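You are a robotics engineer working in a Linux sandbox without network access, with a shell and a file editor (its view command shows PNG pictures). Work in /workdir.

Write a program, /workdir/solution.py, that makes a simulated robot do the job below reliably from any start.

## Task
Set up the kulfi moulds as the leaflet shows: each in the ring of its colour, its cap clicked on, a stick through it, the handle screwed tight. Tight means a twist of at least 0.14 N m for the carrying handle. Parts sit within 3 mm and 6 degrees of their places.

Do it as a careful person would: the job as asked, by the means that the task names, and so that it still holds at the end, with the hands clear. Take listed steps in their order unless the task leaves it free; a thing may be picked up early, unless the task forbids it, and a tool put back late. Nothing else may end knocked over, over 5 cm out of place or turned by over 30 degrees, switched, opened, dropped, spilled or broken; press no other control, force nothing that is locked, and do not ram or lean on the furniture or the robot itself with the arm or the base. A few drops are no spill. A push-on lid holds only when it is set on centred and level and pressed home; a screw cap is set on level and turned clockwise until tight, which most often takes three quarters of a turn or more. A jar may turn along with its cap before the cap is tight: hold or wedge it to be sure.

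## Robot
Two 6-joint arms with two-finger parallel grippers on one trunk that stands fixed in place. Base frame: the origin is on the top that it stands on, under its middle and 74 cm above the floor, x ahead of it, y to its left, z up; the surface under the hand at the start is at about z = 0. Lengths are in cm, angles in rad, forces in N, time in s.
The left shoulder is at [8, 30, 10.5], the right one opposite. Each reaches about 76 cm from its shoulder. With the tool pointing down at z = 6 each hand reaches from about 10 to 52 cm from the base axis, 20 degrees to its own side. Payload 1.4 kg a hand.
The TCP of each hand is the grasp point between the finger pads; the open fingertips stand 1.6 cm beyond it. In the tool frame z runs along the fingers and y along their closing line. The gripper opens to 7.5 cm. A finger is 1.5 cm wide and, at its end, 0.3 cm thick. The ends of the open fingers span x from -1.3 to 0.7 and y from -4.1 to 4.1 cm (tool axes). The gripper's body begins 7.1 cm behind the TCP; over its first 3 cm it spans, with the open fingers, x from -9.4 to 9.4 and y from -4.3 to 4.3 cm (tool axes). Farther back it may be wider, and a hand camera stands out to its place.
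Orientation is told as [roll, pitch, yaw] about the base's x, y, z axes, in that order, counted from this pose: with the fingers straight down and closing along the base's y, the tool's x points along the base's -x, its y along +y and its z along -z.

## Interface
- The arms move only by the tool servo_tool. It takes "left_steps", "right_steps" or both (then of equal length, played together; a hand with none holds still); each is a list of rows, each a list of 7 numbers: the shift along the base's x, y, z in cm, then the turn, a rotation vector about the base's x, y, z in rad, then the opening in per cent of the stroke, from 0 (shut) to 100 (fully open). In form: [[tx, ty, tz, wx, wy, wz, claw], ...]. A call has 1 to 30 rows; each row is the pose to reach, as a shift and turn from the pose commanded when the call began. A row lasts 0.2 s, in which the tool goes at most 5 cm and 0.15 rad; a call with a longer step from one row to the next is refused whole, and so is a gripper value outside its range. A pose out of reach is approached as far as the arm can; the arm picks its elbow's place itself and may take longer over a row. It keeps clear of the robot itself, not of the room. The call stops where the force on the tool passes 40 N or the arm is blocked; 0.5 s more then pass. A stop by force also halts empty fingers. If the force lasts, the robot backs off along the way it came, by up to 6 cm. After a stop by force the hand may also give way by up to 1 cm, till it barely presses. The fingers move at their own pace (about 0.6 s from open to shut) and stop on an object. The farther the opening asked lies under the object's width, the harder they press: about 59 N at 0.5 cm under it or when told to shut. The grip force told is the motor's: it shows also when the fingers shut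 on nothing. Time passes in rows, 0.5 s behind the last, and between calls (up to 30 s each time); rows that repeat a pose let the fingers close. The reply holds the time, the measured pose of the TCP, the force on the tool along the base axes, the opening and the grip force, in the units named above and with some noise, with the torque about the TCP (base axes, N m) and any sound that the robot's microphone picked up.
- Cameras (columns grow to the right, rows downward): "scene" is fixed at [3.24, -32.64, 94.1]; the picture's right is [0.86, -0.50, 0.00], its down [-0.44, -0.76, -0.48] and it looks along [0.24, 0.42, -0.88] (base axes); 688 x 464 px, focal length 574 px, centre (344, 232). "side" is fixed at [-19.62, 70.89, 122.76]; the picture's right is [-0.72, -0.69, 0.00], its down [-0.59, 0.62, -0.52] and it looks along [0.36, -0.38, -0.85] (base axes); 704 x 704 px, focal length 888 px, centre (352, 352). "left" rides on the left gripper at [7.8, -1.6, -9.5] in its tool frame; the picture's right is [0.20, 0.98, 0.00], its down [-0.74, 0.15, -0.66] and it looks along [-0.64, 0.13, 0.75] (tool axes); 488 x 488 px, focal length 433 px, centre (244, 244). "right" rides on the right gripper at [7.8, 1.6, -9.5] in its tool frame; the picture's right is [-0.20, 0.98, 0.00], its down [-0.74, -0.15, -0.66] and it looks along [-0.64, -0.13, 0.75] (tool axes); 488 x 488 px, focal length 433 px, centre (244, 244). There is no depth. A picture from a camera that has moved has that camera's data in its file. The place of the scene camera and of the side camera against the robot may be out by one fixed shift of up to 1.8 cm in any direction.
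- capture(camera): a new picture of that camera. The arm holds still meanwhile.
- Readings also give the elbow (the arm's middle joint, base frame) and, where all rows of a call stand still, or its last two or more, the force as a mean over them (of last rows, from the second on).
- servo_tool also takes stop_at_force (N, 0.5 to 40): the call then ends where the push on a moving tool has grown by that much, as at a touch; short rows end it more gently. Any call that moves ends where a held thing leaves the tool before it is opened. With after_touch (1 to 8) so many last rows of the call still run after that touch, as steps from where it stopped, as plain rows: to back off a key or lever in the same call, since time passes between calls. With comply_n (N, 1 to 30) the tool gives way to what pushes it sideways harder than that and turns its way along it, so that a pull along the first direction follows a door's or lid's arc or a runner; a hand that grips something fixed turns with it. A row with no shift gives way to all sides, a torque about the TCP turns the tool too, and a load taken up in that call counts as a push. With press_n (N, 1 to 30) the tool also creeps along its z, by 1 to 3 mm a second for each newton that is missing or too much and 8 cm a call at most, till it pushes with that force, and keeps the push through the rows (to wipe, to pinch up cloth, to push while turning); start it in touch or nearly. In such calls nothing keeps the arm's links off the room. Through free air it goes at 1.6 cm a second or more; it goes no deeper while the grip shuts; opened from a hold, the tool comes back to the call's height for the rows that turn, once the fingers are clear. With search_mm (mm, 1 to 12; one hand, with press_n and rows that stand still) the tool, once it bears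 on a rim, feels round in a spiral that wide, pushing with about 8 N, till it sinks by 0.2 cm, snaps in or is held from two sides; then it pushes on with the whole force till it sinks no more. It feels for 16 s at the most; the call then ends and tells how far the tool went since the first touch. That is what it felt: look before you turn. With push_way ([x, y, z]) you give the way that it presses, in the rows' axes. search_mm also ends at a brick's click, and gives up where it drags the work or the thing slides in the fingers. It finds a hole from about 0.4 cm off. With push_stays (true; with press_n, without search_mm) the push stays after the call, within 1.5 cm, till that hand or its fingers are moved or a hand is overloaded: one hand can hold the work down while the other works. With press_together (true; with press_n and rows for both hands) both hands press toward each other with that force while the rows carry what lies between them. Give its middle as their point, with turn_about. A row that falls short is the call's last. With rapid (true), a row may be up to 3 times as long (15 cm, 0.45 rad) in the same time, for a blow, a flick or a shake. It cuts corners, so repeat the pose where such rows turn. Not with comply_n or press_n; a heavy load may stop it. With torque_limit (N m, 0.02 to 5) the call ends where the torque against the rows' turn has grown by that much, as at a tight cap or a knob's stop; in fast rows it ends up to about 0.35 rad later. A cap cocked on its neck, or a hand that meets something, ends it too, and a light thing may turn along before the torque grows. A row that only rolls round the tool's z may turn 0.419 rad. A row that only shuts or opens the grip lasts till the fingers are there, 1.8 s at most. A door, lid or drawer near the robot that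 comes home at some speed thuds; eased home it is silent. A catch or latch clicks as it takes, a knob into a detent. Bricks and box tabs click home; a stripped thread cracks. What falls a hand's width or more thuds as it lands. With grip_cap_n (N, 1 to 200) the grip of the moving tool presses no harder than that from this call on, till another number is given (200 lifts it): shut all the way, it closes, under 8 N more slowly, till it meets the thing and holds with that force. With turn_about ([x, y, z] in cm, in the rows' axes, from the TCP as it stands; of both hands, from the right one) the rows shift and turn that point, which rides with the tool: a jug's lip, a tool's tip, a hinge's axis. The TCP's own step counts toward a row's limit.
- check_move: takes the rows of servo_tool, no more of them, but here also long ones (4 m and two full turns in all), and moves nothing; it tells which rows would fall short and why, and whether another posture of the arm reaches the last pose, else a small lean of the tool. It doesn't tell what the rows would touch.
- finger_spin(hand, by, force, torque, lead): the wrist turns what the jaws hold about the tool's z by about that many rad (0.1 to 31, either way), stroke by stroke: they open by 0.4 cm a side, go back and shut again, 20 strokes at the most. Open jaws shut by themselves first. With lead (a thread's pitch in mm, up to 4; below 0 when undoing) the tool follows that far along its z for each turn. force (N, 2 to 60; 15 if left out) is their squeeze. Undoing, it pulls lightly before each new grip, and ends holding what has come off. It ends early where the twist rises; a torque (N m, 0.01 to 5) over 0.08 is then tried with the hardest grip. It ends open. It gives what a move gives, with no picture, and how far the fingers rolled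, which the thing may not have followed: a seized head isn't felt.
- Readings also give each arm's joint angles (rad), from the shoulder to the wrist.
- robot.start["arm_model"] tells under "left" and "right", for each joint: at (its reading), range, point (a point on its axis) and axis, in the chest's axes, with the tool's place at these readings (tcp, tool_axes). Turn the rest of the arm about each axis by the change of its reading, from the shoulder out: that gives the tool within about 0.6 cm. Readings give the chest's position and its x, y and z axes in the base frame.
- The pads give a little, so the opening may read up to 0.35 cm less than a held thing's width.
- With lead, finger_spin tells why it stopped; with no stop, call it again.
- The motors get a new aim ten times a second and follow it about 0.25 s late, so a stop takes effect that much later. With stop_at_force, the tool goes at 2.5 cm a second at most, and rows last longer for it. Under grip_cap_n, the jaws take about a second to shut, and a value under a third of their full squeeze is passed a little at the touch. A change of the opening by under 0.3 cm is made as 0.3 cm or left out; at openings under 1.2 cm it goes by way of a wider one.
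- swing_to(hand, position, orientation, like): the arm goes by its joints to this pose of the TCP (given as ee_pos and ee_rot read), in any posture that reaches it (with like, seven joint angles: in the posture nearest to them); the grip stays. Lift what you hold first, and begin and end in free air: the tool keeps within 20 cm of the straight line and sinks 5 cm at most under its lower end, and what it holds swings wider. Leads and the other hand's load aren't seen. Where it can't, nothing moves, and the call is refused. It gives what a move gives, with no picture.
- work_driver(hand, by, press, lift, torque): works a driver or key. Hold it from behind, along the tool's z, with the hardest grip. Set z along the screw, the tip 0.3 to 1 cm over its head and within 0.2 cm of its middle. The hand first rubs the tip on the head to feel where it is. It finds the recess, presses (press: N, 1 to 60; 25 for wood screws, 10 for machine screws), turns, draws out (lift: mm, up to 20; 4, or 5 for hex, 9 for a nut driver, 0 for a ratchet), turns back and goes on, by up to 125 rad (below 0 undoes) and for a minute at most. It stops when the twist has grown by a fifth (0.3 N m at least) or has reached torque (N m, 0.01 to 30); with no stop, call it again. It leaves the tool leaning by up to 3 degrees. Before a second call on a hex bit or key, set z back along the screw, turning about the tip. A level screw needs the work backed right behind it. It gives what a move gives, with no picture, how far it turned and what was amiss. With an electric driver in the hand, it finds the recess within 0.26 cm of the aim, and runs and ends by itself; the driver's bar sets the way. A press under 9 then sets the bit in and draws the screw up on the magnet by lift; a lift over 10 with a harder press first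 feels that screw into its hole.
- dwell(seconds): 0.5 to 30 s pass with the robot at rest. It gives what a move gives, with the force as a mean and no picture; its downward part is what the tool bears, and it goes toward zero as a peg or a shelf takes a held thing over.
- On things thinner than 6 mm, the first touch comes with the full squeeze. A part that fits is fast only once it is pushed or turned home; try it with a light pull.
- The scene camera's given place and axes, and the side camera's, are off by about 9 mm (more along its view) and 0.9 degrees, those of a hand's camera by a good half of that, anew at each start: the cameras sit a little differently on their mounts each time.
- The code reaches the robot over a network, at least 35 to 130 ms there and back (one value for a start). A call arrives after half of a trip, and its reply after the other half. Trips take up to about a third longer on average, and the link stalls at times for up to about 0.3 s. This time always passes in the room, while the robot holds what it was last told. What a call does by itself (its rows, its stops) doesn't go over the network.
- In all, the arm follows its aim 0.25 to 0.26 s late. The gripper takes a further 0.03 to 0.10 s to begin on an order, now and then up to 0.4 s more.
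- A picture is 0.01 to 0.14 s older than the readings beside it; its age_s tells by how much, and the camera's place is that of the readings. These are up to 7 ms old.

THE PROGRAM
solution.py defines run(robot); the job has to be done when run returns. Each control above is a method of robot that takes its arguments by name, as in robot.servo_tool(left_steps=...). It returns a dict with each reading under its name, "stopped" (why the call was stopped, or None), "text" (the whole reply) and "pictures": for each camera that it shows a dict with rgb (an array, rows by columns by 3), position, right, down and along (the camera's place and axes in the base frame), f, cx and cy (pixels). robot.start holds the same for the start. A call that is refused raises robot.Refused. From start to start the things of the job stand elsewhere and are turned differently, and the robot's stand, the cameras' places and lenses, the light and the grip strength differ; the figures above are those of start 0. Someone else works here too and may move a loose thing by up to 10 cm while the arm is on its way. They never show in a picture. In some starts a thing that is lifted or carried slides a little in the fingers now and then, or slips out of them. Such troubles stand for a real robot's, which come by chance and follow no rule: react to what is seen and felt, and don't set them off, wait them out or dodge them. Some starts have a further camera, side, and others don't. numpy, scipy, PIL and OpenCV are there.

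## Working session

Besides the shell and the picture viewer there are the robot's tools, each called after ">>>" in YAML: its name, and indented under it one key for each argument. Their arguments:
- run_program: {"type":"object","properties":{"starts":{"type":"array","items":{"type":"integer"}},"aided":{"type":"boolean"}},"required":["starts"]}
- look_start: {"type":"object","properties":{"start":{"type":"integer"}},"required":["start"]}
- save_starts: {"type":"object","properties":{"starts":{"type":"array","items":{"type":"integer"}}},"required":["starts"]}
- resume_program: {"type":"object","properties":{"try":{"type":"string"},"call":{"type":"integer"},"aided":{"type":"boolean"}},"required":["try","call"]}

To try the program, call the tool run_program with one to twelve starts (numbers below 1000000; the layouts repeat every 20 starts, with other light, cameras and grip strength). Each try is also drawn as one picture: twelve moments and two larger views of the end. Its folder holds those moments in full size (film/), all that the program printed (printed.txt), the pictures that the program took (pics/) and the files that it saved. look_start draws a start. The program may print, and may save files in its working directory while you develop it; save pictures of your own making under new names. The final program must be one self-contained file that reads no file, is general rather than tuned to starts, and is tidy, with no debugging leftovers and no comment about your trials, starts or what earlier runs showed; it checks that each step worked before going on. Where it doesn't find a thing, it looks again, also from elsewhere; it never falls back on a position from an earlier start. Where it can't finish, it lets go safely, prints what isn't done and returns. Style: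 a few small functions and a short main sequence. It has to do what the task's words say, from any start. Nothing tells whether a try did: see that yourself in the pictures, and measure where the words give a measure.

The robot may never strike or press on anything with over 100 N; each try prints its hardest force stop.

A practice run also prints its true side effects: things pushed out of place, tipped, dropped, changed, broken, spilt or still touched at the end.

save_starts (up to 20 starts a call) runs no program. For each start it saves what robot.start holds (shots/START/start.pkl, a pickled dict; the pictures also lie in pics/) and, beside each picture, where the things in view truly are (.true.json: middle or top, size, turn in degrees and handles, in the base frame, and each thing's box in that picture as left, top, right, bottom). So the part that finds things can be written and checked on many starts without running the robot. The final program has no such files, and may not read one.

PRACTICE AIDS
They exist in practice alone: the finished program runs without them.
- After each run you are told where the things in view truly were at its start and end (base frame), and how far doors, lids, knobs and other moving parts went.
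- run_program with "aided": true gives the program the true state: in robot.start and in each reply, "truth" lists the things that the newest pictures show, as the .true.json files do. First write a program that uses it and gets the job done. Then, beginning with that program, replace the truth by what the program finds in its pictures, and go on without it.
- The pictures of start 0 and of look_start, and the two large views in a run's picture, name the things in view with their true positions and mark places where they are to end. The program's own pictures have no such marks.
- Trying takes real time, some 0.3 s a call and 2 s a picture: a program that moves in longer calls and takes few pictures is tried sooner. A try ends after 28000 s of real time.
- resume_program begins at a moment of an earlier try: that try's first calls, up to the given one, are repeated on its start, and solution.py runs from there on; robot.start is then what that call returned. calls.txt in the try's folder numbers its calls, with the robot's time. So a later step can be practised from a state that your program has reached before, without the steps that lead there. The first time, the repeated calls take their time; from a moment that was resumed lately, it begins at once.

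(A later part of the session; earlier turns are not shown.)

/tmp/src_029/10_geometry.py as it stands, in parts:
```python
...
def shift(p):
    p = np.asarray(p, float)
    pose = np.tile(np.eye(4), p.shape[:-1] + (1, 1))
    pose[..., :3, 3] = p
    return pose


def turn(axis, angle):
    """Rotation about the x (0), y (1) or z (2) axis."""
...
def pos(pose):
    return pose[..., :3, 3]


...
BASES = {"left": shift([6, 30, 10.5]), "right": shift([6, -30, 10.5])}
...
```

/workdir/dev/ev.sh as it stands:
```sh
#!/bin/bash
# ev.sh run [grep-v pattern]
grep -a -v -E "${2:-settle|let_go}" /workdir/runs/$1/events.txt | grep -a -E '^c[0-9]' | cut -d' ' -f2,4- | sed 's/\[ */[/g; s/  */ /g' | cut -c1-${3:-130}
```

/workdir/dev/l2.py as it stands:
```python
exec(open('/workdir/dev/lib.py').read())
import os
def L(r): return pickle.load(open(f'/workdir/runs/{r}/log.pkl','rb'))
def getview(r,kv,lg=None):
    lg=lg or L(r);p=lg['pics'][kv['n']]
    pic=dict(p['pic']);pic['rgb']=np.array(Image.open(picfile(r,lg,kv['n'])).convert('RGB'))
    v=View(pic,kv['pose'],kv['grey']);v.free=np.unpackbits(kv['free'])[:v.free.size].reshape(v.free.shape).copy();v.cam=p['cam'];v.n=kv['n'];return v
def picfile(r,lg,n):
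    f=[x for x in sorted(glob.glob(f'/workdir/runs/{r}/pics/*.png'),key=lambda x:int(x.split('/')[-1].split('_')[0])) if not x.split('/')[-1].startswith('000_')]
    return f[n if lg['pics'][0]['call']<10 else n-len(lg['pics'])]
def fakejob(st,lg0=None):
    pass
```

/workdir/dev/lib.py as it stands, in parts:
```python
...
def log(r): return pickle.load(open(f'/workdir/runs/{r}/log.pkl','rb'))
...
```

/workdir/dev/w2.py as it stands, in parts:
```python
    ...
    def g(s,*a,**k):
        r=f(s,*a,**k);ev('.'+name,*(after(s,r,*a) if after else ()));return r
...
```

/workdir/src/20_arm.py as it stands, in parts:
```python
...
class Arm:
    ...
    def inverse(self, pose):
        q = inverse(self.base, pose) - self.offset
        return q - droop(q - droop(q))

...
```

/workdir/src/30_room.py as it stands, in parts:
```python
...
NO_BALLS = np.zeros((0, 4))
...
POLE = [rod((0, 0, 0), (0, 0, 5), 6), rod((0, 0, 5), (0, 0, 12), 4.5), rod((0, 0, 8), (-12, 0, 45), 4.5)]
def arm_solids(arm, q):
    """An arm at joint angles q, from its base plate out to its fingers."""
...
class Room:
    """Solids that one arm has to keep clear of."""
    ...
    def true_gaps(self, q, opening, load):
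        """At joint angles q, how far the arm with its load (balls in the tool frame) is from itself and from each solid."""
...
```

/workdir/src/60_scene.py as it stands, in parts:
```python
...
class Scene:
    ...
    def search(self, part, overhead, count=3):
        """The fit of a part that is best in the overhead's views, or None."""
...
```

>>> run_program:
  starts: [41,43,44,46,48,51,52,56,57,58]
  aided: true

```text
start 41: the program ran to its end; ended at 1546 s after 876 calls; force stops 0; side effects: none; picture: runs/031_start41/film.png
truly, at the start (base frame, cm): kulfi stand middle [33.0, -18.9, 3.3], turned -92.0 degrees; yellow kulfi mould middle [35.3, 8.8, 5.3], turned 147.0 degrees; bamboo stick middle [40.7, -38.5, 7.7], turned 90.0 degrees; green kulfi mould middle [18.6, 15.9, 5.3], turned 114.0 degrees; bamboo stick middle [40.7, -43.5, 7.7], turned 90.0 degrees; pink kulfi mould middle [39.0, 20.8, 1.7], turned 171.0 degrees; bamboo stick middle [40.7, -48.5, 7.7], turned 90.0 degrees; blue kulfi mould middle [13.1, 2.0, 1.7], turned -93.0 degrees; bamboo stick middle [44.7, -38.5, 7.7], turned 90.0 degrees; orange kulfi mould middle [41.0, -1.2, 5.3], turned 11.0 degrees; bamboo stick middle [44.7, -43.5, 7.7], turned 90.0 degrees; white kulfi mould middle [26.6, 7.3, 5.3], turned 180.0 degrees; bamboo stick middle [44.7, -48.5, 7.7], turned 90.0 degrees; yellow mould cap middle [19.5, -43.4, 1.9], turned -170.0 degrees; green mould cap middle [40.4, -55.5, 1.6], turned -134.0 degrees; pink mould cap middle [3.5, -46.0, 1.0], turned -136.0 degrees
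truly, at the end (base frame, cm): kulfi stand middle [33.0, -18.9, 3.3], turned -92.0 degrees; yellow kulfi mould middle [32.8, -26.0, 5.1], turned 147.0 degrees; bamboo stick middle [39.0, -15.7, 7.9], turned 90.0 degrees; green kulfi mould middle [39.0, -22.6, 5.1], turned 53.0 degrees; bamboo stick middle [33.2, -12.0, 7.9], turned 163.0 degrees; pink kulfi mould middle [39.1, -15.7, 5.1], turned -27.0 degrees; bamboo stick middle [32.7, -25.9, 7.9], turned 94.0 degrees; blue kulfi mould middle [33.3, -12.0, 5.1], turned 66.0 degrees; bamboo stick middle [39.0, -22.6, 7.9], turned -179.0 degrees; orange kulfi mould middle [27.1, -15.3, 5.1], turned 10.0 degrees; bamboo stick middle [27.1, -15.4, 7.9], turned -168.0 degrees; white kulfi mould middle [26.7, -22.2, 5.1], turned 160.0 degrees; bamboo stick middle [26.8, -22.3, 7.9], turned 139.0 degrees; yellow mould cap middle [32.8, -26.0, 9.7], turned -91.0 degrees; green mould cap middle [39.0, -22.6, 9.7], turned -22.0 degrees; pink mould cap middle [39.1, -15.7, 9.7], turned -45.0 degrees
Mishap: the left arm was stopped: out of reach
Mishap: no way to take the handle home
Mishap: no way to take the handle home
Mishap: no way to take the handle home
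Mishap: no way to take the handle home
Mishap: no way to take the handle home
Mishap: no way to take the handle home
Mishap: no way to take the handle home
Stopped: not every handle could be put in its place
^^^^
RuntimeError: dev budget

start 43: the program ran to its end; ended at 1318 s after 776 calls; force stops 0; side effects: kulfi stick is still touched; picture: runs/031_start43/film.png
truly, at the start (base frame, cm): kulfi stand middle [28.0, 16.0, 3.3], turned -90.0 degrees; yellow kulfi mould middle [39.6, 37.0, 5.3], turned 13.0 degrees; bamboo stick middle [35.5, -4.0, 7.7], turned 86.0 degrees; green kulfi mould middle [20.8, 57.6, 1.8], turned 8.0 degrees; bamboo stick middle [35.1, -9.0, 7.7], turned 86.0 degrees; pink kulfi mould middle [21.8, 32.0, 5.3], turned -168.0 degrees; bamboo stick middle [34.8, -14.0, 7.7], turned 86.0 degrees; blue kulfi mould middle [19.3, 39.4, 5.3], turned 37.0 degrees; bamboo stick middle [39.5, -4.3, 7.7], turned 86.0 degrees; orange kulfi mould middle [35.5, 51.3, 5.3], turned 16.0 degrees; bamboo stick middle [39.1, -9.3, 7.7], turned 86.0 degrees; white kulfi mould middle [12.8, 49.7, 5.3], turned -5.0 degrees; bamboo stick middle [38.8, -14.3, 7.7], turned 86.0 degrees; yellow mould cap middle [13.4, -19.1, 1.6], turned 14.0 degrees; green mould cap middle [27.4, -18.2, 1.9], turned 15.0 degrees; pink mould cap middle [18.1, -8.2, 1.9], turned 90.0 degrees
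truly, at the end (base frame, cm): kulfi stand middle [28.0, 16.0, 3.3], turned -90.0 degrees; yellow kulfi mould middle [28.0, 9.0, 5.1], turned 12.0 degrees; bamboo stick middle [27.9, 22.9, 7.9], turned 85.0 degrees; green kulfi mould middle [34.1, 12.5, 5.1], turned -122.0 degrees; bamboo stick middle [21.2, 12.7, 19.8], turned 128.0 degrees; pink kulfi mould middle [34.1, 19.4, 5.1], turned 138.0 degrees; bamboo stick middle [28.0, 9.0, 7.9], turned 107.0 degrees; blue kulfi mould middle [27.9, 23.0, 5.1], turned -48.0 degrees; bamboo stick middle [34.0, 19.4, 7.9], turned 152.0 degrees; orange kulfi mould middle [21.9, 19.6, 5.1], turned -23.0 degrees; bamboo stick middle [38.9, -9.3, 7.7], turned 86.0 degrees; white kulfi mould middle [21.9, 12.6, 5.1], turned -135.0 degrees; bamboo stick middle [34.1, 12.4, 7.9], turned 77.0 degrees; yellow mould cap middle [28.0, 9.0, 9.7], turned -55.0 degrees; green mould cap middle [34.1, 12.5, 9.7], turned 144.0 degrees; pink mould cap middle [34.1, 19.4, 9.7], turned 89.0 degrees
Mishap: the orange stick isn't where it was
^^^^
RuntimeError: dev budget

start 44: the program ran to its end; ended at 1997 s after 1068 calls; force stops 0; side effects: none; picture: runs/031_start44/film.png
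truly, at the start (base frame, cm): kulfi stand middle [38.5, 20.0, 3.3], turned -88.0 degrees; yellow kulfi mould middle [29.9, 37.3, 5.3], turned 39.0 degrees; bamboo stick middle [40.7, 1.5, 7.7], turned 90.0 degrees; green kulfi mould middle [36.2, 62.2, 1.8], turned -21.0 degrees; bamboo stick middle [40.7, -3.5, 7.7], turned 90.0 degrees; pink kulfi mould middle [34.6, 48.2, 5.3], turned -50.0 degrees; bamboo stick middle [40.7, -8.5, 7.7], turned 90.0 degrees; blue kulfi mould middle [20.9, 37.3, 5.3], turned 158.0 degrees; bamboo stick middle [44.7, 1.5, 7.7], turned 90.0 degrees; orange kulfi mould middle [43.5, 51.5, 5.3], turned 72.0 degrees; bamboo stick middle [44.7, -3.5, 7.7], turned 90.0 degrees; white kulfi mould middle [20.1, 52.7, 5.3], turned -123.0 degrees; bamboo stick middle [44.7, -8.5, 7.7], turned 90.0 degrees; yellow mould cap middle [21.4, -13.0, 1.9], turned 78.0 degrees; green mould cap middle [30.7, -11.1, 1.9], turned 90.0 degrees; pink mould cap middle [20.3, -4.0, 1.9], turned 173.0 degrees
truly, at the end (base frame, cm): kulfi stand middle [38.5, 20.0, 3.3], turned -88.0 degrees; yellow kulfi mould middle [38.7, 13.1, 5.1], turned 39.0 degrees; bamboo stick middle [44.7, 16.6, 7.9], turned 90.0 degrees; green kulfi mould middle [44.7, 16.7, 5.1], turned -26.0 degrees; bamboo stick middle [38.3, 27.0, 7.9], turned 92.0 degrees; pink kulfi mould middle [44.4, 23.7, 5.1], turned -48.0 degrees; bamboo stick middle [38.8, 13.1, 7.9], turned 92.0 degrees; blue kulfi mould middle [38.3, 27.0, 5.1], turned 104.0 degrees; bamboo stick middle [44.4, 23.7, 7.9], turned 150.0 degrees; orange kulfi mould middle [32.4, 23.3, 5.1], turned 72.0 degrees; bamboo stick middle [32.3, 23.3, 7.9], turned 91.0 degrees; white kulfi mould middle [32.6, 16.3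, 5.1], turned 118.0 degrees; bamboo stick middle [32.7, 16.3, 7.9], turned 89.0 degrees; yellow mould cap middle [38.7, 13.1, 9.7], turned 129.0 degrees; green mould cap middle [44.7, 16.7, 9.7], turned 91.0 degrees; pink mould cap middle [44.4, 23.7, 9.7], turned 174.0 degrees
The kulfi set is put together.
194 pics 1068 calls

start 46: the program ran to its end; ended at 714 s after 380 calls; force stops 0; side effects: none; picture: runs/031_start46/film.png
truly, at the start (base frame, cm): kulfi stand middle [33.0, 11.0, 3.3], turned -90.0 degrees; yellow kulfi mould middle [39.8, 51.0, 1.7], turned 178.0 degrees; bamboo stick middle [40.7, -8.5, 7.7], turned 90.0 degrees; green kulfi mould middle [22.2, 37.6, 5.3], turned 174.0 degrees; bamboo stick middle [40.7, -13.5, 7.7], turned 90.0 degrees; pink kulfi mould middle [33.8, 33.4, 5.3], turned -127.0 degrees; bamboo stick middle [40.7, -18.5, 7.7], turned 90.0 degrees; blue kulfi mould middle [26.5, 28.4, 5.3], turned 157.0 degrees; bamboo stick middle [44.7, -8.5, 7.7], turned 90.0 degrees; orange kulfi mould middle [51.1, 38.6, 1.8], turned 114.0 degrees; bamboo stick middle [44.7, -13.5, 7.7], turned 90.0 degrees; white kulfi mould middle [25.9, 52.2, 1.8], turned 21.0 degrees; bamboo stick middle [44.7, -18.5, 7.7], turned 90.0 degrees; yellow mould cap middle [16.8, -24.0, 1.5], turned 137.0 degrees; green mould cap middle [47.3, -24.7, 1.4], turned -132.0 degrees; pink mould cap middle [9.6, -13.6, 1.0], turned -163.0 degrees
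truly, at the end (base frame, cm): kulfi stand middle [33.0, 11.0, 3.3], turned -90.0 degrees; yellow kulfi mould middle [32.9, 4.1, 5.2], turned -160.0 degrees; bamboo stick middle [40.7, -8.5, 7.7], turned 90.0 degrees; green kulfi mould middle [39.0, 7.5, 5.1], turned 63.0 degrees; bamboo stick middle [40.7, -13.5, 7.7], turned 90.0 degrees; pink kulfi mould middle [39.1, 14.4, 5.1], turned -128.0 degrees; bamboo stick middle [40.7, -18.5, 7.7], turned 90.0 degrees; blue kulfi mould middle [33.0, 17.9, 5.1], turned 158.0 degrees; bamboo stick middle [44.7, -8.5, 7.7], turned 90.0 degrees; orange kulfi mould middle [26.9, 14.5, 5.2], turned 164.0 degrees; bamboo stick middle [44.7, -13.5, 7.7], turned 90.0 degrees; white kulfi mould middle [26.9, 7.5, 5.2], turned -93.0 degrees; bamboo stick middle [44.7, -18.5, 7.7], turned 90.0 degrees; yellow mould cap middle [16.8, -24.0, 1.5], turned 137.0 degrees; green mould cap middle [47.3, -24.7, 1.4], turned -132.0 degrees; pink mould cap middle [9.6, -13.6, 1.0], turned -163.0 degrees
Mishap: the yellow mould can't be put there as it is held
Mishap: the orange mould isn't where it was
Not done: pink cap, blue cap, orange cap, white cap, yellow cap, green cap, stick, stick, stick, stick, stick, stick, handle
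80 pics 380 calls
else None
          ~~~~~~~~~~~~~~~~~~~~^^^^^^^^^^^^^
  File "solution.py", line 2095, in _f
    f=_fs(s,view,guess,*a);seated=[p for p in s.moulds+s.caps+s.sticks if p.done]
  File "solution.py", line 1062, in fit_stand
    tips = [pos(inv(self.stand) @ part.pose @ shift(part.shape.length * UP)) for part in seated]
                ~~~~~~~~~~~~~~~~^~~~~~~~~~~
ValueError: matmul: Input operand 1 does not have enough dimensions (has 0, gufunc core with signature (n?,k),(k,m?)->(n?,m?) requires 1)

start 48: the program ran to its end; ended at 1844 s after 992 calls; force stops 0; side effects: none; picture: runs/031_start48/film.png
truly, at the start (base frame, cm): kulfi stand middle [33.0, 21.0, 3.3], turned -90.0 degrees; yellow kulfi mould middle [25.5, 37.2, 5.3], turned -31.0 degrees; bamboo stick middle [40.7, 1.5, 7.7], turned 90.0 degrees; green kulfi mould middle [20.0, 56.4, 5.3], turned 5.0 degrees; bamboo stick middle [40.7, -3.5, 7.7], turned 90.0 degrees; pink kulfi mould middle [36.9, 37.2, 5.3], turned 118.0 degrees; bamboo stick middle [40.7, -8.5, 7.7], turned 90.0 degrees; blue kulfi mould middle [42.5, 50.2, 5.3], turned -7.0 degrees; bamboo stick middle [44.7, 1.5, 7.7], turned 90.0 degrees; orange kulfi mould middle [16.3, 33.1, 4.4], turned 165.0 degrees; bamboo stick middle [44.7, -3.5, 7.7], turned 90.0 degrees; white kulfi mould middle [29.4, 53.8, 5.3], turned -81.0 degrees; bamboo stick middle [44.7, -8.5, 7.7], turned 90.0 degrees; yellow mould cap middle [3.9, -9.8, 1.0], turned 38.0 degrees; green mould cap middle [33.1, -13.5, 1.9], turned 130.0 degrees; pink mould cap middle [17.4, -2.7, 1.8], turned 100.0 degrees
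truly, at the end (base frame, cm): kulfi stand middle [33.0, 21.0, 3.3], turned -90.0 degrees; yellow kulfi mould middle [33.0, 13.9, 5.1], turned -36.0 degrees; bamboo stick middle [39.0, 17.5, 7.9], turned 90.0 degrees; green kulfi mould middle [39.1, 17.5, 5.1], turned -5.0 degrees; bamboo stick middle [32.9, 27.9, 7.8], turned 89.0 degrees; pink kulfi mould middle [39.0, 24.4, 5.1], turned 118.0 degrees; bamboo stick middle [26.8, 17.5, 7.9], turned 92.0 degrees; blue kulfi mould middle [32.9, 28.0, 5.1], turned -7.0 degrees; bamboo stick middle [39.0, 24.5, 7.9], turned 169.0 degrees; orange kulfi mould middle [26.9, 24.4, 5.1], turned 163.0 degrees; bamboo stick middle [26.8, 24.5, 7.9], turned 157.0 degrees; white kulfi mould middle [26.8, 17.5, 5.1], turned -153.0 degrees; bamboo stick middle [32.9, 13.9, 7.9], turned 118.0 degrees; yellow mould cap middle [33.0, 13.9, 9.7], turned -73.0 degrees; green mould cap middle [39.1, 17.5, 9.7], turned 130.0 degrees; pink mould cap middle [39.0, 24.4, 9.7], turned -128.0 degrees
Mishap: the left arm was stopped: stopped in row 7 (left hand): the held thing left the tool; the commanded pose is now the measured one
Mishap: no clear way for the arm
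Mishap: the left arm was stopped: out of reach
The kulfi set is put together.
193 pics 992 calls

start 51: the program ran to its end; ended at 1731 s after 938 calls; force stops 0; side effects: none; picture: runs/031_start51/film.png
truly, at the start (base frame, cm): kulfi stand middle [28.0, 21.0, 3.3], turned -90.0 degrees; yellow kulfi mould middle [24.6, 35.8, 5.3], turned 134.0 degrees; bamboo stick middle [35.7, 1.5, 7.7], turned 90.0 degrees; green kulfi mould middle [16.7, 55.6, 5.3], turned -135.0 degrees; bamboo stick middle [35.7, -3.5, 7.7], turned 90.0 degrees; pink kulfi mould middle [35.1, 37.9, 5.3], turned -15.0 degrees; bamboo stick middle [35.7, -8.5, 7.7], turned 90.0 degrees; bamboo stick middle [39.7, 1.5, 7.7], turned 90.0 degrees; orange kulfi mould middle [29.9, 45.2, 5.3], turned -42.0 degrees; bamboo stick middle [39.7, -3.5, 7.7], turned 90.0 degrees; white kulfi mould middle [24.8, 55.4, 5.3], turned 2.0 degrees; bamboo stick middle [39.7, -8.5, 7.7], turned 90.0 degrees; yellow mould cap middle [7.1, -9.8, 1.0], turned -83.0 degrees; green mould cap middle [27.7, -15.3, 1.6], turned -25.0 degrees; pink mould cap middle [14.1, 5.7, 1.8], turned -165.0 degrees; blue mould cap middle [30.3, -5.7, 1.9], turned -176.0 degrees
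truly, at the end (base frame, cm): kulfi stand middle [28.3, 21.2, 3.3], turned -92.0 degrees; yellow kulfi mould middle [28.1, 14.1, 5.1], turned 48.0 degrees; bamboo stick middle [34.1, 17.4, 7.9], turned 90.0 degrees; green kulfi mould middle [34.1, 17.5, 5.1], turned -158.0 degrees; bamboo stick middle [28.5, 28.0, 7.9], turned 87.0 degrees; pink kulfi mould middle [34.4, 24.4, 5.1], turned -20.0 degrees; bamboo stick middle [22.1, 17.9, 7.9], turned 92.0 degrees; blue kulfi mould middle [28.5, 28.1, 5.1], turned 117.0 degrees; bamboo stick middle [34.4, 24.5, 7.9], turned 164.0 degrees; orange kulfi mould middle [22.4, 24.8, 5.1], turned -136.0 degrees; bamboo stick middle [22.5, 24.9, 7.9], turned 155.0 degrees; white kulfi mould middle [22.1, 17.9, 5.1], turned -64.0 degrees; bamboo stick middle [28.1, 14.1, 7.9], turned 101.0 degrees; yellow mould cap middle [28.1, 14.1, 9.7], turned -87.0 degrees; green mould cap middle [34.1, 17.5, 9.7], turned 90.0 degrees; pink mould cap middle [34.4, 24.4, 9.7], turned -168.0 degrees
Mishap: the yellow stick isn't where it was
The kulfi set is put together.
177 pics 938 calls

start 52: the program ran to its end; ended at 501 s after 255 calls; force stops 0; side effects: none; picture: runs/031_start52/film.png
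truly, at the start (base frame, cm): kulfi stand middle [31.3, 15.3, 3.3], turned 90.0 degrees; yellow kulfi mould middle [16.6, 28.5, 4.4], turned 105.0 degrees; bamboo stick middle [40.7, -5.5, 7.7], turned 88.0 degrees; green kulfi mould middle [25.8, 48.9, 5.3], turned -114.0 degrees; bamboo stick middle [40.5, -10.5, 7.7], turned 88.0 degrees; pink kulfi mould middle [44.1, 49.1, 5.3], turned 56.0 degrees; bamboo stick middle [40.3, -15.5, 7.7], turned 88.0 degrees; blue kulfi mould middle [23.6, 31.9, 5.3], turned 111.0 degrees; bamboo stick middle [44.7, -5.7, 7.7], turned 88.0 degrees; orange kulfi mould middle [34.1, 41.7, 5.3], turned 70.0 degrees; bamboo stick middle [44.5, -10.7, 7.7], turned 88.0 degrees; white kulfi mould middle [27.5, 40.7, 5.3], turned 77.0 degrees; bamboo stick middle [44.3, -15.7, 7.7], turned 88.0 degrees; yellow mould cap middle [22.8, -20.4, 1.9], turned 161.0 degrees; green mould cap middle [37.6, -20.5, 1.9], turned -30.0 degrees; pink mould cap middle [10.1, -14.2, 1.0], turned 94.0 degrees
truly, at the end (base frame, cm): kulfi stand middle [31.3, 15.3, 3.3], turned 90.0 degrees; yellow kulfi mould middle [31.3, 22.2, 5.1], turned 105.0 degrees; bamboo stick middle [40.7, -5.5, 7.7], turned 88.0 degrees; green kulfi mould middle [25.1, 18.8, 5.1], turned 177.0 degrees; bamboo stick middle [40.5, -10.5, 7.7], turned 88.0 degrees; pink kulfi mould middle [25.3, 11.8, 5.1], turned -29.0 degrees; bamboo stick middle [40.3, -15.5, 7.7], turned 88.0 degrees; blue kulfi mould middle [31.3, 8.4, 5.1], turned 81.0 degrees; bamboo stick middle [44.7, -5.7, 7.7], turned 88.0 degrees; orange kulfi mould middle [37.3, 11.8, 5.1], turned 71.0 degrees; bamboo stick middle [44.5, -10.7, 7.7], turned 88.0 degrees; white kulfi mould middle [27.5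, 40.7, 5.3], turned 77.0 degrees; bamboo stick middle [44.3, -15.7, 7.7], turned 88.0 degrees; yellow mould cap middle [22.8, -20.4, 1.9], turned 161.0 degrees; green mould cap middle [37.6, -20.5, 1.9], turned -30.0 degrees; pink mould cap middle [10.1, -14.2, 1.0], turned 94.0 degrees
Mishap: no way to take the white mould home
Mishap: no way to take the white mould home
Mishap: no way to take the white mould home
Mishap: no way to take the white mould home
Mishap: no way to take the white mould home
Mishap: no way to take the white mould home
Mishap: no way to take the white mould home
Mishap: no way to take the white mould home
Stopped: not every mould could be put in its place
Not done: white mould, pink cap, blue cap, orange cap, white cap, yellow cap, green cap, stick, stick, stick, stick, stick, stick, handle
64 pics 255 calls

start 56: the program ran to its end; ended at 1920 s after 969 calls; force stops 0; side effects: none; picture: runs/031_start56/film.png
truly, at the start (base frame, cm): kulfi stand middle [31.7, 11.4, 3.3], turned 10.0 degrees; yellow kulfi mould middle [32.6, 30.5, 5.3], turned 81.0 degrees; bamboo stick middle [40.7, -8.5, 7.7], turned 90.0 degrees; green kulfi mould middle [26.0, 36.9, 5.3], turned -88.0 degrees; bamboo stick middle [40.7, -13.5, 7.7], turned 90.0 degrees; pink kulfi mould middle [43.7, 45.7, 5.3], turned -178.0 degrees; bamboo stick middle [40.7, -18.5, 7.7], turned 90.0 degrees; blue kulfi mould middle [18.1, 28.7, 5.3], turned -38.0 degrees; bamboo stick middle [44.7, -8.5, 7.7], turned 90.0 degrees; orange kulfi mould middle [40.6, 39.3, 5.3], turned 22.0 degrees; bamboo stick middle [44.7, -13.5, 7.7], turned 90.0 degrees; white kulfi mould middle [35.2, 52.7, 1.8], turned 160.0 degrees; yellow mould cap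 middle [22.8, -25.1, 1.7], turned -113.0 degrees; green mould cap middle [35.8, -25.1, 1.7], turned 169.0 degrees; pink mould cap middle [7.3, -15.0, 1.0], turned -168.0 degrees; blue mould cap middle [32.2, -14.5, 1.9], turned -178.0 degrees
truly, at the end (base frame, cm): kulfi stand middle [31.9, 11.5, 3.3], turned 8.0 degrees; yellow kulfi mould middle [38.8, 12.5, 5.1], turned 62.0 degrees; bamboo stick middle [34.6, 18.0, 7.9], turned 91.0 degrees; green kulfi mould middle [34.5, 18.0, 5.1], turned -88.0 degrees; bamboo stick middle [27.5, 17.0, 7.9], turned 96.0 degrees; pink kulfi mould middle [27.6, 17.0, 5.1], turned -180.0 degrees; bamboo stick middle [36.2, 6.2, 7.9], turned 99.0 degrees; blue kulfi mould middle [24.9, 10.5, 5.1], turned -140.0 degrees; orange kulfi mould middle [29.2, 5.0, 5.1], turned 19.0 degrees; bamboo stick middle [29.3, 5.0, 7.9], turned 89.0 degrees; white kulfi mould middle [36.2, 6.1, 5.1], turned -178.0 degrees; bamboo stick middle [24.9, 10.6, 7.9], turned 89.0 degrees; yellow mould cap middle [38.8, 12.5, 9.7], turned -85.0 degrees; green mould cap middle [34.5, 18.0, 9.7], turned -116.0 degrees; pink mould cap middle [27.6, 17.0, 9.7], turned 50.0 degrees; blue mould cap middle [24.9, 10.5, 9.7], turned -90.0 degrees
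Mishap: the right arm was stopped: stopped in row 14 (right hand): the held thing left the tool; the commanded pose is now the measured one
The kulfi set is put together.
177 pics 969 calls

start 57: the program ran to its end; ended at 425 s after 225 calls; force stops 0; side effects: none; picture: runs/031_start57/film.png
truly, at the start (base frame, cm): kulfi stand middle [34.9, 15.3, 3.3], turned 99.0 degrees; yellow kulfi mould middle [16.4, 28.4, 4.4], turned -97.0 degrees; bamboo stick middle [40.7, -3.5, 7.7], turned 90.0 degrees; green kulfi mould middle [13.1, 42.7, 1.7], turned 81.0 degrees; bamboo stick middle [40.7, -8.5, 7.7], turned 90.0 degrees; pink kulfi mould middle [37.9, 32.3, 5.3], turned 88.0 degrees; bamboo stick middle [40.7, -13.5, 7.7], turned 90.0 degrees; blue kulfi mould middle [44.3, 46.7, 5.3], turned 154.0 degrees; bamboo stick middle [44.7, -3.5, 7.7], turned 90.0 degrees; orange kulfi mould middle [24.7, 38.1, 5.3], turned 170.0 degrees; bamboo stick middle [44.7, -8.5, 7.7], turned 90.0 degrees; white kulfi mould middle [30.1, 51.8, 5.3], turned 134.0 degrees; yellow mould cap middle [5.9, -15.2, 1.0], turned -44.0 degrees; green mould cap middle [30.7, -20.0, 1.7], turned -73.0 degrees; pink mould cap middle [21.7, -8.5, 1.9], turned 90.0 degrees; blue mould cap middle [35.2, -9.2, 1.9], turned -52.0 degrees
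truly, at the end (base frame, cm): kulfi stand middle [34.9, 15.3, 3.3], turned 99.0 degrees; yellow kulfi mould middle [33.9, 22.3, 5.1], turned -97.0 degrees; bamboo stick middle [40.7, -3.5, 7.7], turned 90.0 degrees; green kulfi mould middle [13.1, 42.7, 1.7], turned 81.0 degrees; bamboo stick middle [40.7, -8.5, 7.7], turned 90.0 degrees; pink kulfi mould middle [29.4, 10.8, 5.1], turned 88.0 degrees; bamboo stick middle [40.7, -13.5, 7.7], turned 90.0 degrees; blue kulfi mould middle [36.0, 8.4, 5.1], turned 95.0 degrees; bamboo stick middle [44.7, -3.5, 7.7], turned 90.0 degrees; orange kulfi mould middle [41.5, 12.9, 5.1], turned 170.0 degrees; bamboo stick middle [44.7, -8.5, 7.7], turned 90.0 degrees; white kulfi mould middle [40.4, 19.7, 5.1], turned 135.0 degrees; bamboo stick middle [44.7, -13.5, 7.7], turned 90.0 degrees; yellow mould cap middle [5.9, -15.2, 1.0], turned -44.0 degrees; green mould cap middle [30.7, -20.0, 1.7], turned -73.0 degrees; pink mould cap middle [21.7, -8.5, 1.9], turned 90.0 degrees
Mishap: the left arm was stopped: out of reach
Mishap: the left arm was stopped: out of reach
Mishap: the left arm was stopped: out of reach
Mishap: the left arm was stopped: out of reach
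Mishap: the left arm was stopped: out of reach
Mishap: the left arm was stopped: out of reach
Mishap: the left arm was stopped: out of reach
Mishap: the left arm was stopped: out of reach
Stopped: not every mould could be put in its place
^^^^
RuntimeError: dev budget

start 58: the program ran to its end; ended at 323 s after 116 calls; force stops 0; side effects: none; picture: runs/031_start58/film.png
truly, at the start (base frame, cm): kulfi stand middle [27.5, 26.2, 3.3], turned -88.0 degrees; yellow kulfi mould middle [24.6, 43.8, 5.3], turned 23.0 degrees; bamboo stick middle [35.7, 6.5, 7.7], turned 90.0 degrees; green kulfi mould middle [13.7, 60.6, 5.3], turned -73.0 degrees; bamboo stick middle [35.7, 1.5, 7.7], turned 90.0 degrees; pink kulfi mould middle [35.0, 65.8, 1.8], turned 172.0 degrees; bamboo stick middle [35.7, -3.5, 7.7], turned 90.0 degrees; blue kulfi mould middle [14.5, 46.6, 5.3], turned 78.0 degrees; bamboo stick middle [39.7, 6.5, 7.7], turned 90.0 degrees; orange kulfi mould middle [31.8, 43.7, 5.3], turned -80.0 degrees; bamboo stick middle [39.7, 1.5, 7.7], turned 90.0 degrees; white kulfi mould middle [20.3, 57.9, 5.3], turned 180.0 degrees; bamboo stick middle [39.7, -3.5, 7.7], turned 90.0 degrees; yellow mould cap middle [8.8, -8.3, 1.0], turned -108.0 degrees; green mould cap middle [21.1, 8.6, 1.9], turned 94.0 degrees; pink mould cap middle [13.4, 1.4, 1.9], turned -33.0 degrees
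truly, at the end (base frame, cm): kulfi stand middle [27.5, 26.2, 3.3], turned -88.0 degrees; yellow kulfi mould middle [24.6, 43.8, 5.3], turned 23.0 degrees; bamboo stick middle [35.7, 6.5, 7.7], turned 90.0 degrees; green kulfi mould middle [13.7, 60.6, 5.3], turned -73.0 degrees; bamboo stick middle [35.7, 1.5, 7.7], turned 90.0 degrees; pink kulfi mould middle [35.0, 65.8, 1.8], turned 172.0 degrees; bamboo stick middle [35.7, -3.5, 7.7], turned 90.0 degrees; blue kulfi mould middle [14.5, 46.6, 5.3], turned 78.0 degrees; bamboo stick middle [39.7, 6.5, 7.7], turned 90.0 degrees; orange kulfi mould middle [31.8, 43.7, 5.3], turned -80.0 degrees; bamboo stick middle [39.7, 1.5, 7.7], turned 90.0 degrees; white kulfi mould middle [20.3, 57.9, 5.3], turned 180.0 degrees; bamboo stick middle [39.7, -3.5, 7.7], turned 90.0 degrees; yellow mould cap middle [8.8, -8.3, 1.0], turned -108.0 degrees; green mould cap middle [21.1, 8.6, 1.9], turned 94.0 degrees; pink mould cap middle [13.4, 1.4, 1.9], turned -33.0 degrees
Stopped: the right hand's camera can't be calibrated
Not done: pink mould, blue mould, orange mould, white mould, yellow mould, green mould, pink cap, blue cap, orange cap, white cap, yellow cap, green cap, stick, stick, stick, stick, stick, stick, handle
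45 pics 116 calls
```

```bash
cd /workdir; for s in 41 43 46 52 57 58; do echo "=== $s"; dev/ev.sh 031_start$s "settle|let_go|head pan" 170 | grep -a -E "MOVE|FAILED|##|cal " | grep -a -v snap | tail -22; done
```

```text
=== 41
p81 MOVE 13 call 418 green cap right 3.4 False 0.1
p86 MOVE 14 call 451 white cap right 3.6 False 0.1
p94 MOVE 16 call 489 pink stick right 2.6 False 0.1
p103 MOVE 17 call 531 green stick right 1.5 False 0.1
p110 MOVE 18 call 566 blue stick right 2.1 False 0.1
p121 MOVE 19 call 617 yellow stick right 0.9 False 0.1
p130 MOVE 20 call 656 orange stick right 1.0 False 0.1
p137 MOVE 21 call 694 white stick right 0.5 False 0.0
p151 MOVE 23 call 748 handle left 4.4 False 0.0
p164 ## stopped in row 28 (left hand): the torque grew by the amount asked; the commanded pose is now the measured one ['stopped in row 28 (left hand): the torque grew by
p164 ## None ["left hand out of reach, approached as far as the arm can: row 1 (row 1: the arm can't take that pose from this posture; short by 0.9 cm and 0.017 rad)"]
p164 FAILED the left arm was stopped: out of reach
p164 ## None ["left hand out of reach, approached as far as the arm can: row 1 (row 1: the arm can't take that pose from this posture; short by 3.0 cm and 0.017 rad)"]
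p164 FAILED a straight move leaves the arm's reach
p182 FAILED no way to take the handle home
p182 FAILED no way to take the handle home
p182 FAILED no way to take the handle home
p182 FAILED no way to take the handle home
p182 FAILED no way to take the handle home
p182 FAILED no way to take the handle home
p182 FAILED no way to take the handle home
p182 FAILED not every handle could be put in its place
=== 43
p74 MOVE 12 call 385 white cap left 4.2 False 0.2
p79 MOVE 13 call 418 yellow cap right 6.7 False 0.1
p85 MOVE 14 call 468 green cap right 2.9 [24. -2.17 0.9 ] 1.5
p88 MOVE 15 call 482 green cap left 3.7 False 0.1
p95 MOVE 17 call 521 blue stick left 2.0 False 0.2
p102 MOVE 18 call 563 pink stick left 1.0 False 0.2
p111 MOVE 19 call 606 orange stick right 2.1 False 0.2
p113 ## None ['right hand out of reach, approached as far as the arm can: row 20 (row 20: the arm would meet the other arm; short by 1.1 cm and 0.017 rad)']
p113 FAILED the right arm was stopped: out of reach
p118 FAILED no clear way for the arm
p118 FAILED the left hand can't get a view of the white stick
p127 MOVE 20 call 667 orange stick left 0.9 False 0.1
p129 FAILED the orange stick isn't where it was
p136 MOVE 21 call 673 orange stick right 1.8 False 0.1
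p139 FAILED the left hand can't get a view of the orange stick
p144 FAILED no clear way for the arm
p144 FAILED the left hand can't get a view of the white stick
p155 MOVE 22 call 755 orange stick right 2.3 False 0.1
p157 ## None ['right hand out of reach, approached as far as the arm can: row 14 (row 14: the arm would meet the other arm; short by 1.6 cm and 0.017 rad)']
p157 FAILED the right arm was stopped: out of reach
p162 FAILED no clear way for the arm
p162 FAILED the left hand can't get a view of the white stick
=== 46
p7 cal left [32.9 11.07 0. ] [1.4 1.4 1.8 2.5 1.3 3.6] [33.0, 11.0, 3.3]
p13 cal right [32.92 11.05 0. ] [1.8 7.5 2. 1.6 2.3 1.6] [33.0, 11.0, 3.3]
p13 cal right [32.91 11.07 0. ] [1.8 7.4 2. 1.6 2.2 1.6] [33.0, 11.0, 3.3]
p34 MOVE 0 call 89 pink mould left 0.6 False 0.1
p38 MOVE 1 call 120 blue mould left 0.6 False 0.1
p42 MOVE 2 call 148 green mould left 0.8 False 0.1
p46 MOVE 3 call 177 white mould left 6.5 False 0.1
p51 MOVE 4 call 214 orange mould left 5.8 [16. 7.47 1.13] 1.3
p54 MOVE 5 call 229 orange mould right 5.1 False 0.1
p60 MOVE 6 call 279 yellow mould left 6.9 [30. 45.47 2.03] 1.6
p63 MOVE 7 call 298 yellow mould left 2.9 False 0.0
p66 FAILED the yellow mould can't be put there as it is held
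p66 FAILED the yellow mould can't be put there as it is held
p66 FAILED the yellow mould can't be put there as it is held
p67 MOVE 8 call 325 yellow mould left 6.0 False 0.0
p78 FAILED the orange mould isn't where it was
=== 52
p8 cal left [31.42 15.13 0. ] [2.5 1.7 1.4 2.7 1.9 3.7] [31.3, 15.3, 3.3]
p14 cal right [31.28 15.24 0. ] [4.6 2.5 1.9 1.1 2.6 2.4] [31.3, 15.3, 3.3]
p14 cal right [31.41 15.14 0. ] [4.6 2.5 1.9 1. 2.6 2.4] [31.3, 15.3, 3.3]
p42 MOVE 0 call 103 orange mould left 0.6 False 0.2
p46 MOVE 1 call 138 green mould left 0.6 False 0.1
p51 MOVE 2 call 169 pink mould left 0.7 False 0.1
p55 MOVE 3 call 197 blue mould left 0.9 False 0.1
p59 MOVE 4 call 225 yellow mould left 1.7 False 0.0
p63 FAILED no way to take the white mould home
p63 FAILED no way to take the white mould home
p63 FAILED no way to take the white mould home
p63 FAILED no way to take the white mould home
p63 FAILED no way to take the white mould home
p63 FAILED no way to take the white mould home
p63 FAILED no way to take the white mould home
p63 FAILED no way to take the white mould home
p63 FAILED not every mould could be put in its place
=== 57
p52 FAILED the left arm was stopped: out of reach
p52 MOVE 7 call 217 green mould left 10.6 False 0.8
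p52 ## None ['left hand out of reach, approached as far as the arm can: row 2 (row 2: joint 4 at its end (1 is at the shoulder); short by 1.3 cm and 0.14 rad)']
p52 FAILED the left arm was stopped: out of reach
p52 MOVE 8 call 219 green mould left 10.9 False 0.8
p52 ## None ['left hand out of reach, approached as far as the arm can: row 2 (row 2: joint 4 at its end (1 is at the shoulder); short by 1.3 cm and 0.07 rad)']
p52 FAILED the left arm was stopped: out of reach
p52 MOVE 9 call 220 green mould left 9.3 [22. 47.21 0.9 ] 0.8
p52 ## None ['left hand out of reach, approached as far as the arm can: row 1 (row 1: joint 4 at its end (1 is at the shoulder); short by 0.9 cm and 0.087 rad)']
p52 FAILED the left arm was stopped: out of reach
p52 MOVE 10 call 221 green mould left 13.2 False 0.8
p52 ## None ['left hand out of reach, approached as far as the arm can: row 6 (row 6: joint 4 at its end (1 is at the shoulder); short by 1.1 cm and 0.07 rad)']
p52 FAILED the left arm was stopped: out of reach
p52 MOVE 11 call 222 green mould left 11.8 [12. 55.21 0. ] 0.8
p52 ## None ['left hand out of reach, approached as far as the arm can: row 4 (row 4: joint 4 at its end (1 is at the shoulder); short by 2.3 cm and 0.14 rad)']
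p52 FAILED the left arm was stopped: out of reach
p52 MOVE 12 call 223 green mould left 15.4 False 0.8
p52 ## None ['left hand out of reach, approached as far as the arm can: row 1 (row 1: joint 4 at its end (1 is at the shoulder); short by 2.5 cm and 0.087 rad)']
p52 FAILED the left arm was stopped: out of reach
p52 FAILED not every mould could be put in its place
p52 ## None ['left hand out of reach, approached as far as the arm can: row 1 (row 1: joint 4 at its end (1 is at the shoulder); short by 1.9 cm and 0.105 rad)']
p52 FAILED the left arm was stopped: out of reach
=== 58
p8 cal left [27.47 26.09 0. ] [3.1 2. 1.6 3.7 1.7 1.4] [27.5, 26.2, 3.3]
p44 FAILED the right hand's camera can't be calibrated
```

```bash
cd /workdir && cat dev/calls.py; dev/ev.sh 031_start57 "let_go|head pan" 200 | grep -a -A14 "MOVE 5"; python3 dev/calls.py 031_start57 205 225 | cut -c1-220
```

```text
# calls.py run first last : commanded and reached joints
exec(open('/workdir/dev/l2.py').read())
r,a,b=sys.argv[1],int(sys.argv[2]),int(sys.argv[3]);lg=L(r);c0=lg['states'][0]['call'] if lg['pics'][0]['call']>10 else 0
def Q(o,s):
    P=shift(o[s+'_ee_pos']);P[:3,:3]=Rotation.from_euler('xyz',o[s+'_ee_rot']).as_matrix();return inverse(BASES[s],P@turn(1,np.pi))
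prev={}
for i,(n,k,o) in enumerate(lg['calls']):
    for s in('left','right'):
        if s+'_steps' in k:
            q=Q(o,s)
            if a<=i+1+c0<=b: print(i+1+c0,s,len(k[s+'_steps']),'cmd',np.round(k[s+'_steps'][-1][:3],2),np.round(np.array(k[s+'_steps'][-1][3:6])*57,1),'pos',o[s+'_ee_pos'],'dq',np.round((q-prev[s])*1000).astype(int),'F',o[s+'_force'],'T',o[s+'_wrist_torque'])
            prev[s]=q
p47 MOVE 5 call 204 green mould left 5.4 False 0.0
p48 fit MOULD green f1.00 s0.88 n82 [0.02 -0.21 0.04] [0. 0.5 -0.6]
p48 .spot green mould e[-0.07 -0.18 0.01] 83/83
p48 ## None ["left hand out of reach, approached as far as the arm can: row 1 (row 1: the arm would meet the robot's body; short by 0.4 cm and 0.017 rad)"]
p49 fit MOULD green f1.00 s0.87 n82 [-0.05 -0.02 -0.03] [-0. -0. -0.1]
p49 .spot green mould e[-0.11 -0.19 -0.01] 83/83
p49 ## None ["left hand out of reach, approached as far as the arm can: row 3 (row 3: the arm would meet the robot's body; short by 0.5 cm and 0.0 rad)"]
p49 FAILED the left arm was stopped: out of reach
p49 MOVE 6 call 210 green mould left 8.1 False 0.0
p50 fit MOULD green f1.00 s0.88 n82 [0.04 -0.08 0.03] [0.1 0.7 -0.4]
p50 .spot green mould e[-0.07 -0.24 0.08] 82/83
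p51 fit MOULD green f1.00 s0.87 n69 [0.03 0.01 -0.04] [-0.1 -0.7 0.2]
p51 .spot green mould e[-0.04 -0.24 -0.02] 83/83
p51 ## None ["left hand out of reach, approached as far as the arm can: row 2 (row 2: the arm would meet the robot's body; short by 0.9 cm and 0.017 rad)"]
p52 fit MOULD green f1.00 s0.88 n69 [0. 0.04 -0.02] [0. 0.2 0.2]
205 left 30 cmd [-21.4   21.63  -6.43] [-63.   11.5 133.4] pos [11.8, 44.03, 7.66] dq [2111  -33  511  178 -506 -326] F [0.1, 2.5, 0.8] T [0.04, 0.03, -0.02]
206 left 7 cmd [-1.42 -0.13 -0.18] [-2.8 -2.5 12.1] pos [10.41, 43.89, 7.54] dq [175  -5  52   6 -39 -31] F [-0.2, 2.2, -0.3] T [0.02, 0.07, -0.01]
208 left 4 cmd [-0.45 -0.52 -2.77] [ 0.1  1.2 -1.6] pos [10.35, 43.86, 7.01] dq [  4   5  16 -26   1   4] F [1.1, 0.8, 1.6] T [-0.03, -0.03, -0.02]
210 left 9 cmd [ 0.02 -1.07 -3.21] [-0.7 -0.3 -0.9] pos [10.35, 43.92, 6.95] dq [-2  4 -1 -3  0 -1] F [1.5, -0.2, 1.1] T [-0.06, -0.01, 0.02]
211 left 4 cmd [-0.08  1.68  6.  ] [ 2.1  8.5 -0.9] pos [10.17, 45.55, 12.4] dq [-100 -113 -221  200   71 -125] F [-0.5, -0.1, -1.5] T [0.04, -0.02, 0.0]
213 left 3 cmd [ 0.48 -2.02 -5.29] [-1.3 -0.7 -1.7] pos [10.54, 43.78, 7.81] dq [   3   -2  194 -173   13   21] F [0.3, 0.8, 1.5] T [-0.03, -0.04, 0.04]
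215 left 4 cmd [ 0.38 -0.21 -2.19] [-0.3 -2.7  1. ] pos [10.49, 43.98, 6.71] dq [  6  18  32 -60  -9  17] F [0.4, 0.3, 0.4] T [-0.03, 0.03, -0.01]
217 left 9 cmd [-0.15 -1.03 -3.2 ] [-0.5  0.9 -0.4] pos [10.51, 44.07, 6.68] dq [-3 -4  1 -8 -2 10] F [-0.8, 1.5, -0.2] T [-0.02, 0.0, 0.03]
218 left 30 cmd [-0.63  6.   14.86] [  68.5   -1.  -111.5] pos [9.73, 50.21, 21.84] dq [-280 -113 -686  270 -154 1786] F [-1.9, 0.6, 0.6] T [0.06, 0.04, 0.01]
219 left 13 cmd [ 0.8  -4.24 -9.74] [  2.5  -2.8 -55.3] pos [9.58, 49.94, 20.07] dq [-10  13  57   4  -4 174] F [-0.9, 1.2, 1.0] T [0.02, 0.08, 0.05]
220 left 30 cmd [-0.25 -0.23  0.39] [-66.3  36.5 157.3] pos [9.77, 51.11, 22.55] dq [  -1   20 -112    3   14 -185] F [-0.5, -2.9, -1.5] T [0.01, -0.01, -0.02]
221 left 28 cmd [-0.31  0.29 -0.56] [  42.7  -32.1 -166.5] pos [9.73, 51.25, 22.57] dq [-1  4 -4 -1  3  3] F [1.4, -2.1, -3.5] T [0.01, -0.02, 0.02]
222 left 30 cmd [0.08 0.05 0.85] [-60.   30.8 158.6] pos [9.7, 56.43, 32.94] dq [  44  126 -490    2   67 -710] F [0.5, -1.7, -2.4] T [0.01, -0.07, -0.01]
223 left 30 cmd [ 0.38  0.38 -0.49] [  90.9  -32.8 -142. ] pos [9.61, 59.24, 38.16] dq [  15   93 -270    0 -104  244] F [2.0, -1.6, -2.6] T [-0.02, 0.01, 0.07]
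224 left 30 cmd [-0.14  1.88  2.54] [-64.2  24.7 156.8] pos [9.74, 59.68, 39.15] dq [ -3  23 -61   2   1 -27] F [0.5, -1.8, -2.9] T [-0.03, 0.01, -0.06]
225 left 19 cmd [ 0.1  10.19 31.47] [ 71.6  45.5 -68.8] pos [9.64, 60.29, 39.67] dq [  1  27 -48   2   0   3] F [1.3, -1.1, -2.2] T [0.01, -0.04, 0.01]
```

```bash
cd /workdir && python3 - <<'E'
exec(open('/workdir/dev/l2.py').read())
lg=L('031_start57')
def Q(o,s):
    P=shift(o[s+'_ee_pos']);P[:3,:3]=Rotation.from_euler('xyz',o[s+'_ee_rot']).as_matrix();return inverse(BASES[s],P@turn(1,np.pi))
for i in range(204,225):
    n,k,o=lg['calls'][i]
    if n!='servo_tool': continue
    s='left'
    print(i+1,len(k[s+'_steps']),Q(o,s),np.array(o['left_joint angles']),o['stopped'],[l for l in o['text'].split('\n') if 'reach' in l])
E
```

```text
205 30 [ 1.84 -0.06  2.31  1.32 -0.38 -0.89] [-1.84 -0.06  0.    2.31  1.32  1.19  0.89] None []
206 7 [ 2.02 -0.06  2.36  1.32 -0.42 -0.92] [-2.02 -0.06  0.    2.36  1.32  1.15  0.92] None []
208 4 [ 2.02 -0.06  2.37  1.3  -0.42 -0.92] [-2.02 -0.06  0.    2.37  1.3   1.15  0.92] None ["left hand out of reach, approached as far as the arm can: row 1 (row 1: the arm would meet the robot's body; short by 0.4 cm and 0.017 rad)"]
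210 9 [ 2.02 -0.06  2.37  1.29 -0.42 -0.92] [-2.02 -0.06  0.    2.37  1.29  1.15  0.92] None ["left hand out of reach, approached as far as the arm can: row 3 (row 3: the arm would meet the robot's body; short by 0.5 cm and 0.0 rad)"]
211 4 [ 1.92 -0.17  2.15  1.49 -0.35 -1.04] [-1.92 -0.17  0.    2.15  1.49  1.22  1.04] None []
213 3 [ 1.92 -0.17  2.35  1.32 -0.34 -1.02] [-1.93 -0.17  0.    2.35  1.32  1.23  1.02] None []
215 4 [ 1.93 -0.15  2.38  1.26 -0.34 -1.  ] [-1.93 -0.15  0.    2.38  1.26  1.23  1.  ] None ["left hand out of reach, approached as far as the arm can: row 2 (row 2: the arm would meet the robot's body; short by 0.9 cm and 0.017 rad)"]
217 9 [ 1.93 -0.16  2.38  1.25 -0.35 -0.99] [-1.93 -0.16  0.    2.38  1.25  1.22  0.99] None ["left hand out of reach, approached as far as the arm can: row 3 (row 3: the arm would meet the robot's body; short by 0.7 cm and 0.0 rad)"]
218 30 [ 1.65 -0.27  1.69  1.52 -0.5   0.79] [-1.65 -0.27  0.    1.69  1.52  1.07 -0.79] None []
219 13 [ 1.64 -0.26  1.75  1.53 -0.51  0.97] [-1.64 -0.26  0.    1.75  1.52  1.06 -0.97] None ['left hand out of reach, approached as far as the arm can: row 2 (row 2: joint 4 at its end (1 is at the shoulder); short by 1.3 cm and 0.14 rad)']
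220 30 [ 1.64 -0.24  1.64  1.53 -0.49  0.78] [-1.63 -0.24  0.    1.64  1.53  1.08 -0.78] None ['left hand out of reach, approached as far as the arm can: row 2 (row 2: joint 4 at its end (1 is at the shoulder); short by 1.3 cm and 0.07 rad)']
221 28 [ 1.63 -0.23  1.63  1.53 -0.49  0.78] [-1.63 -0.23  0.    1.63  1.53  1.08 -0.78] None ['left hand out of reach, approached as far as the arm can: row 1 (row 1: joint 4 at its end (1 is at the shoulder); short by 0.9 cm and 0.087 rad)']
222 30 [ 1.68 -0.11  1.14  1.53 -0.42  0.07] [-1.68 -0.11  0.    1.15  1.53  1.15 -0.07] None ['left hand out of reach, approached as far as the arm can: row 6 (row 6: joint 4 at its end (1 is at the shoulder); short by 1.1 cm and 0.07 rad)']
223 30 [ 1.69 -0.01  0.87  1.53 -0.53  0.32] [-1.69 -0.01  0.    0.87  1.53  1.04 -0.32] None ['left hand out of reach, approached as far as the arm can: row 4 (row 4: joint 4 at its end (1 is at the shoulder); short by 2.3 cm and 0.14 rad)']
224 30 [ 1.69  0.01  0.81  1.53 -0.53  0.29] [-1.69  0.01  0.    0.81  1.53  1.04 -0.29] None ['left hand out of reach, approached as far as the arm can: row 1 (row 1: joint 4 at its end (1 is at the shoulder); short by 2.5 cm and 0.087 rad)']
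225 19 [ 1.69  0.04  0.77  1.53 -0.53  0.29] [-1.69  0.04  0.    0.77  1.53  1.04 -0.29] None ['left hand out of reach, approached as far as the arm can: row 1 (row 1: joint 4 at its end (1 is at the shoulder); short by 1.9 cm and 0.105 rad)']
```

```bash
cd /workdir && cat > dev/t_self.py <<'E'
exec(open('/workdir/dev/l2.py').read())
import re
def Q(o,s):
    P=shift(o[s+'_ee_pos']);P[:3,:3]=Rotation.from_euler('xyz',o[s+'_ee_rot']).as_matrix();return inverse(BASES[s],P@turn(1,np.pi))
class A:
    def __init__(s,side,q): s.side,s.q,s.base=side,q,BASES[side]
    def links(s,q): return links(s.base,q)
ALL=[]
for f in sorted(glob.glob('/workdir/runs/0[123]*/log.pkl')):
    r=f.split('/')[-2]
    try: lg=L(r)
    except Exception: continue
    for i,(n,k,o) in enumerate(lg.get('calls',[])):
        if n!='servo_tool' or 'left_ee_pos' not in o: continue
        side='left' if 'left_steps' in k else 'right';oth='right' if side=='left' else 'left'
        m=re.search(r"would meet ([a-z' ]+);",o['text'])
        ALL.append((r,i+1,side,Q(o,side),Q(o,oth),o[side+'_grip_width'],m.group(1) if m else None))
pickle.dump(ALL,open('/tmp/self.pkl','wb'))
for r,i,side,q,qo,w,why in ALL:
    if why:
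        a,b=A(side,q),A('right' if side=='left' else 'left',qo);g=Room(a,POLE+arm_solids(b,qo)).true_gaps(q,w,NO_BALLS)
        print(r,i,side,why,q,'own',round(float(g[0]),1),'pole',g[1:4].min().round(1),'other',g[4:].round(1),pos(links(a.base,q)[-1]))
print(len(ALL))
E
python3 dev/t_self.py
```

```text
Traceback (most recent call last):
  File "/workdir/dev/t_self.py", line 13, in <module>
    for i,(n,k,o) in enumerate(lg.get('calls',[])):
                               ^^^^^^
AttributeError: 'list' object has no attribute 'get'
```

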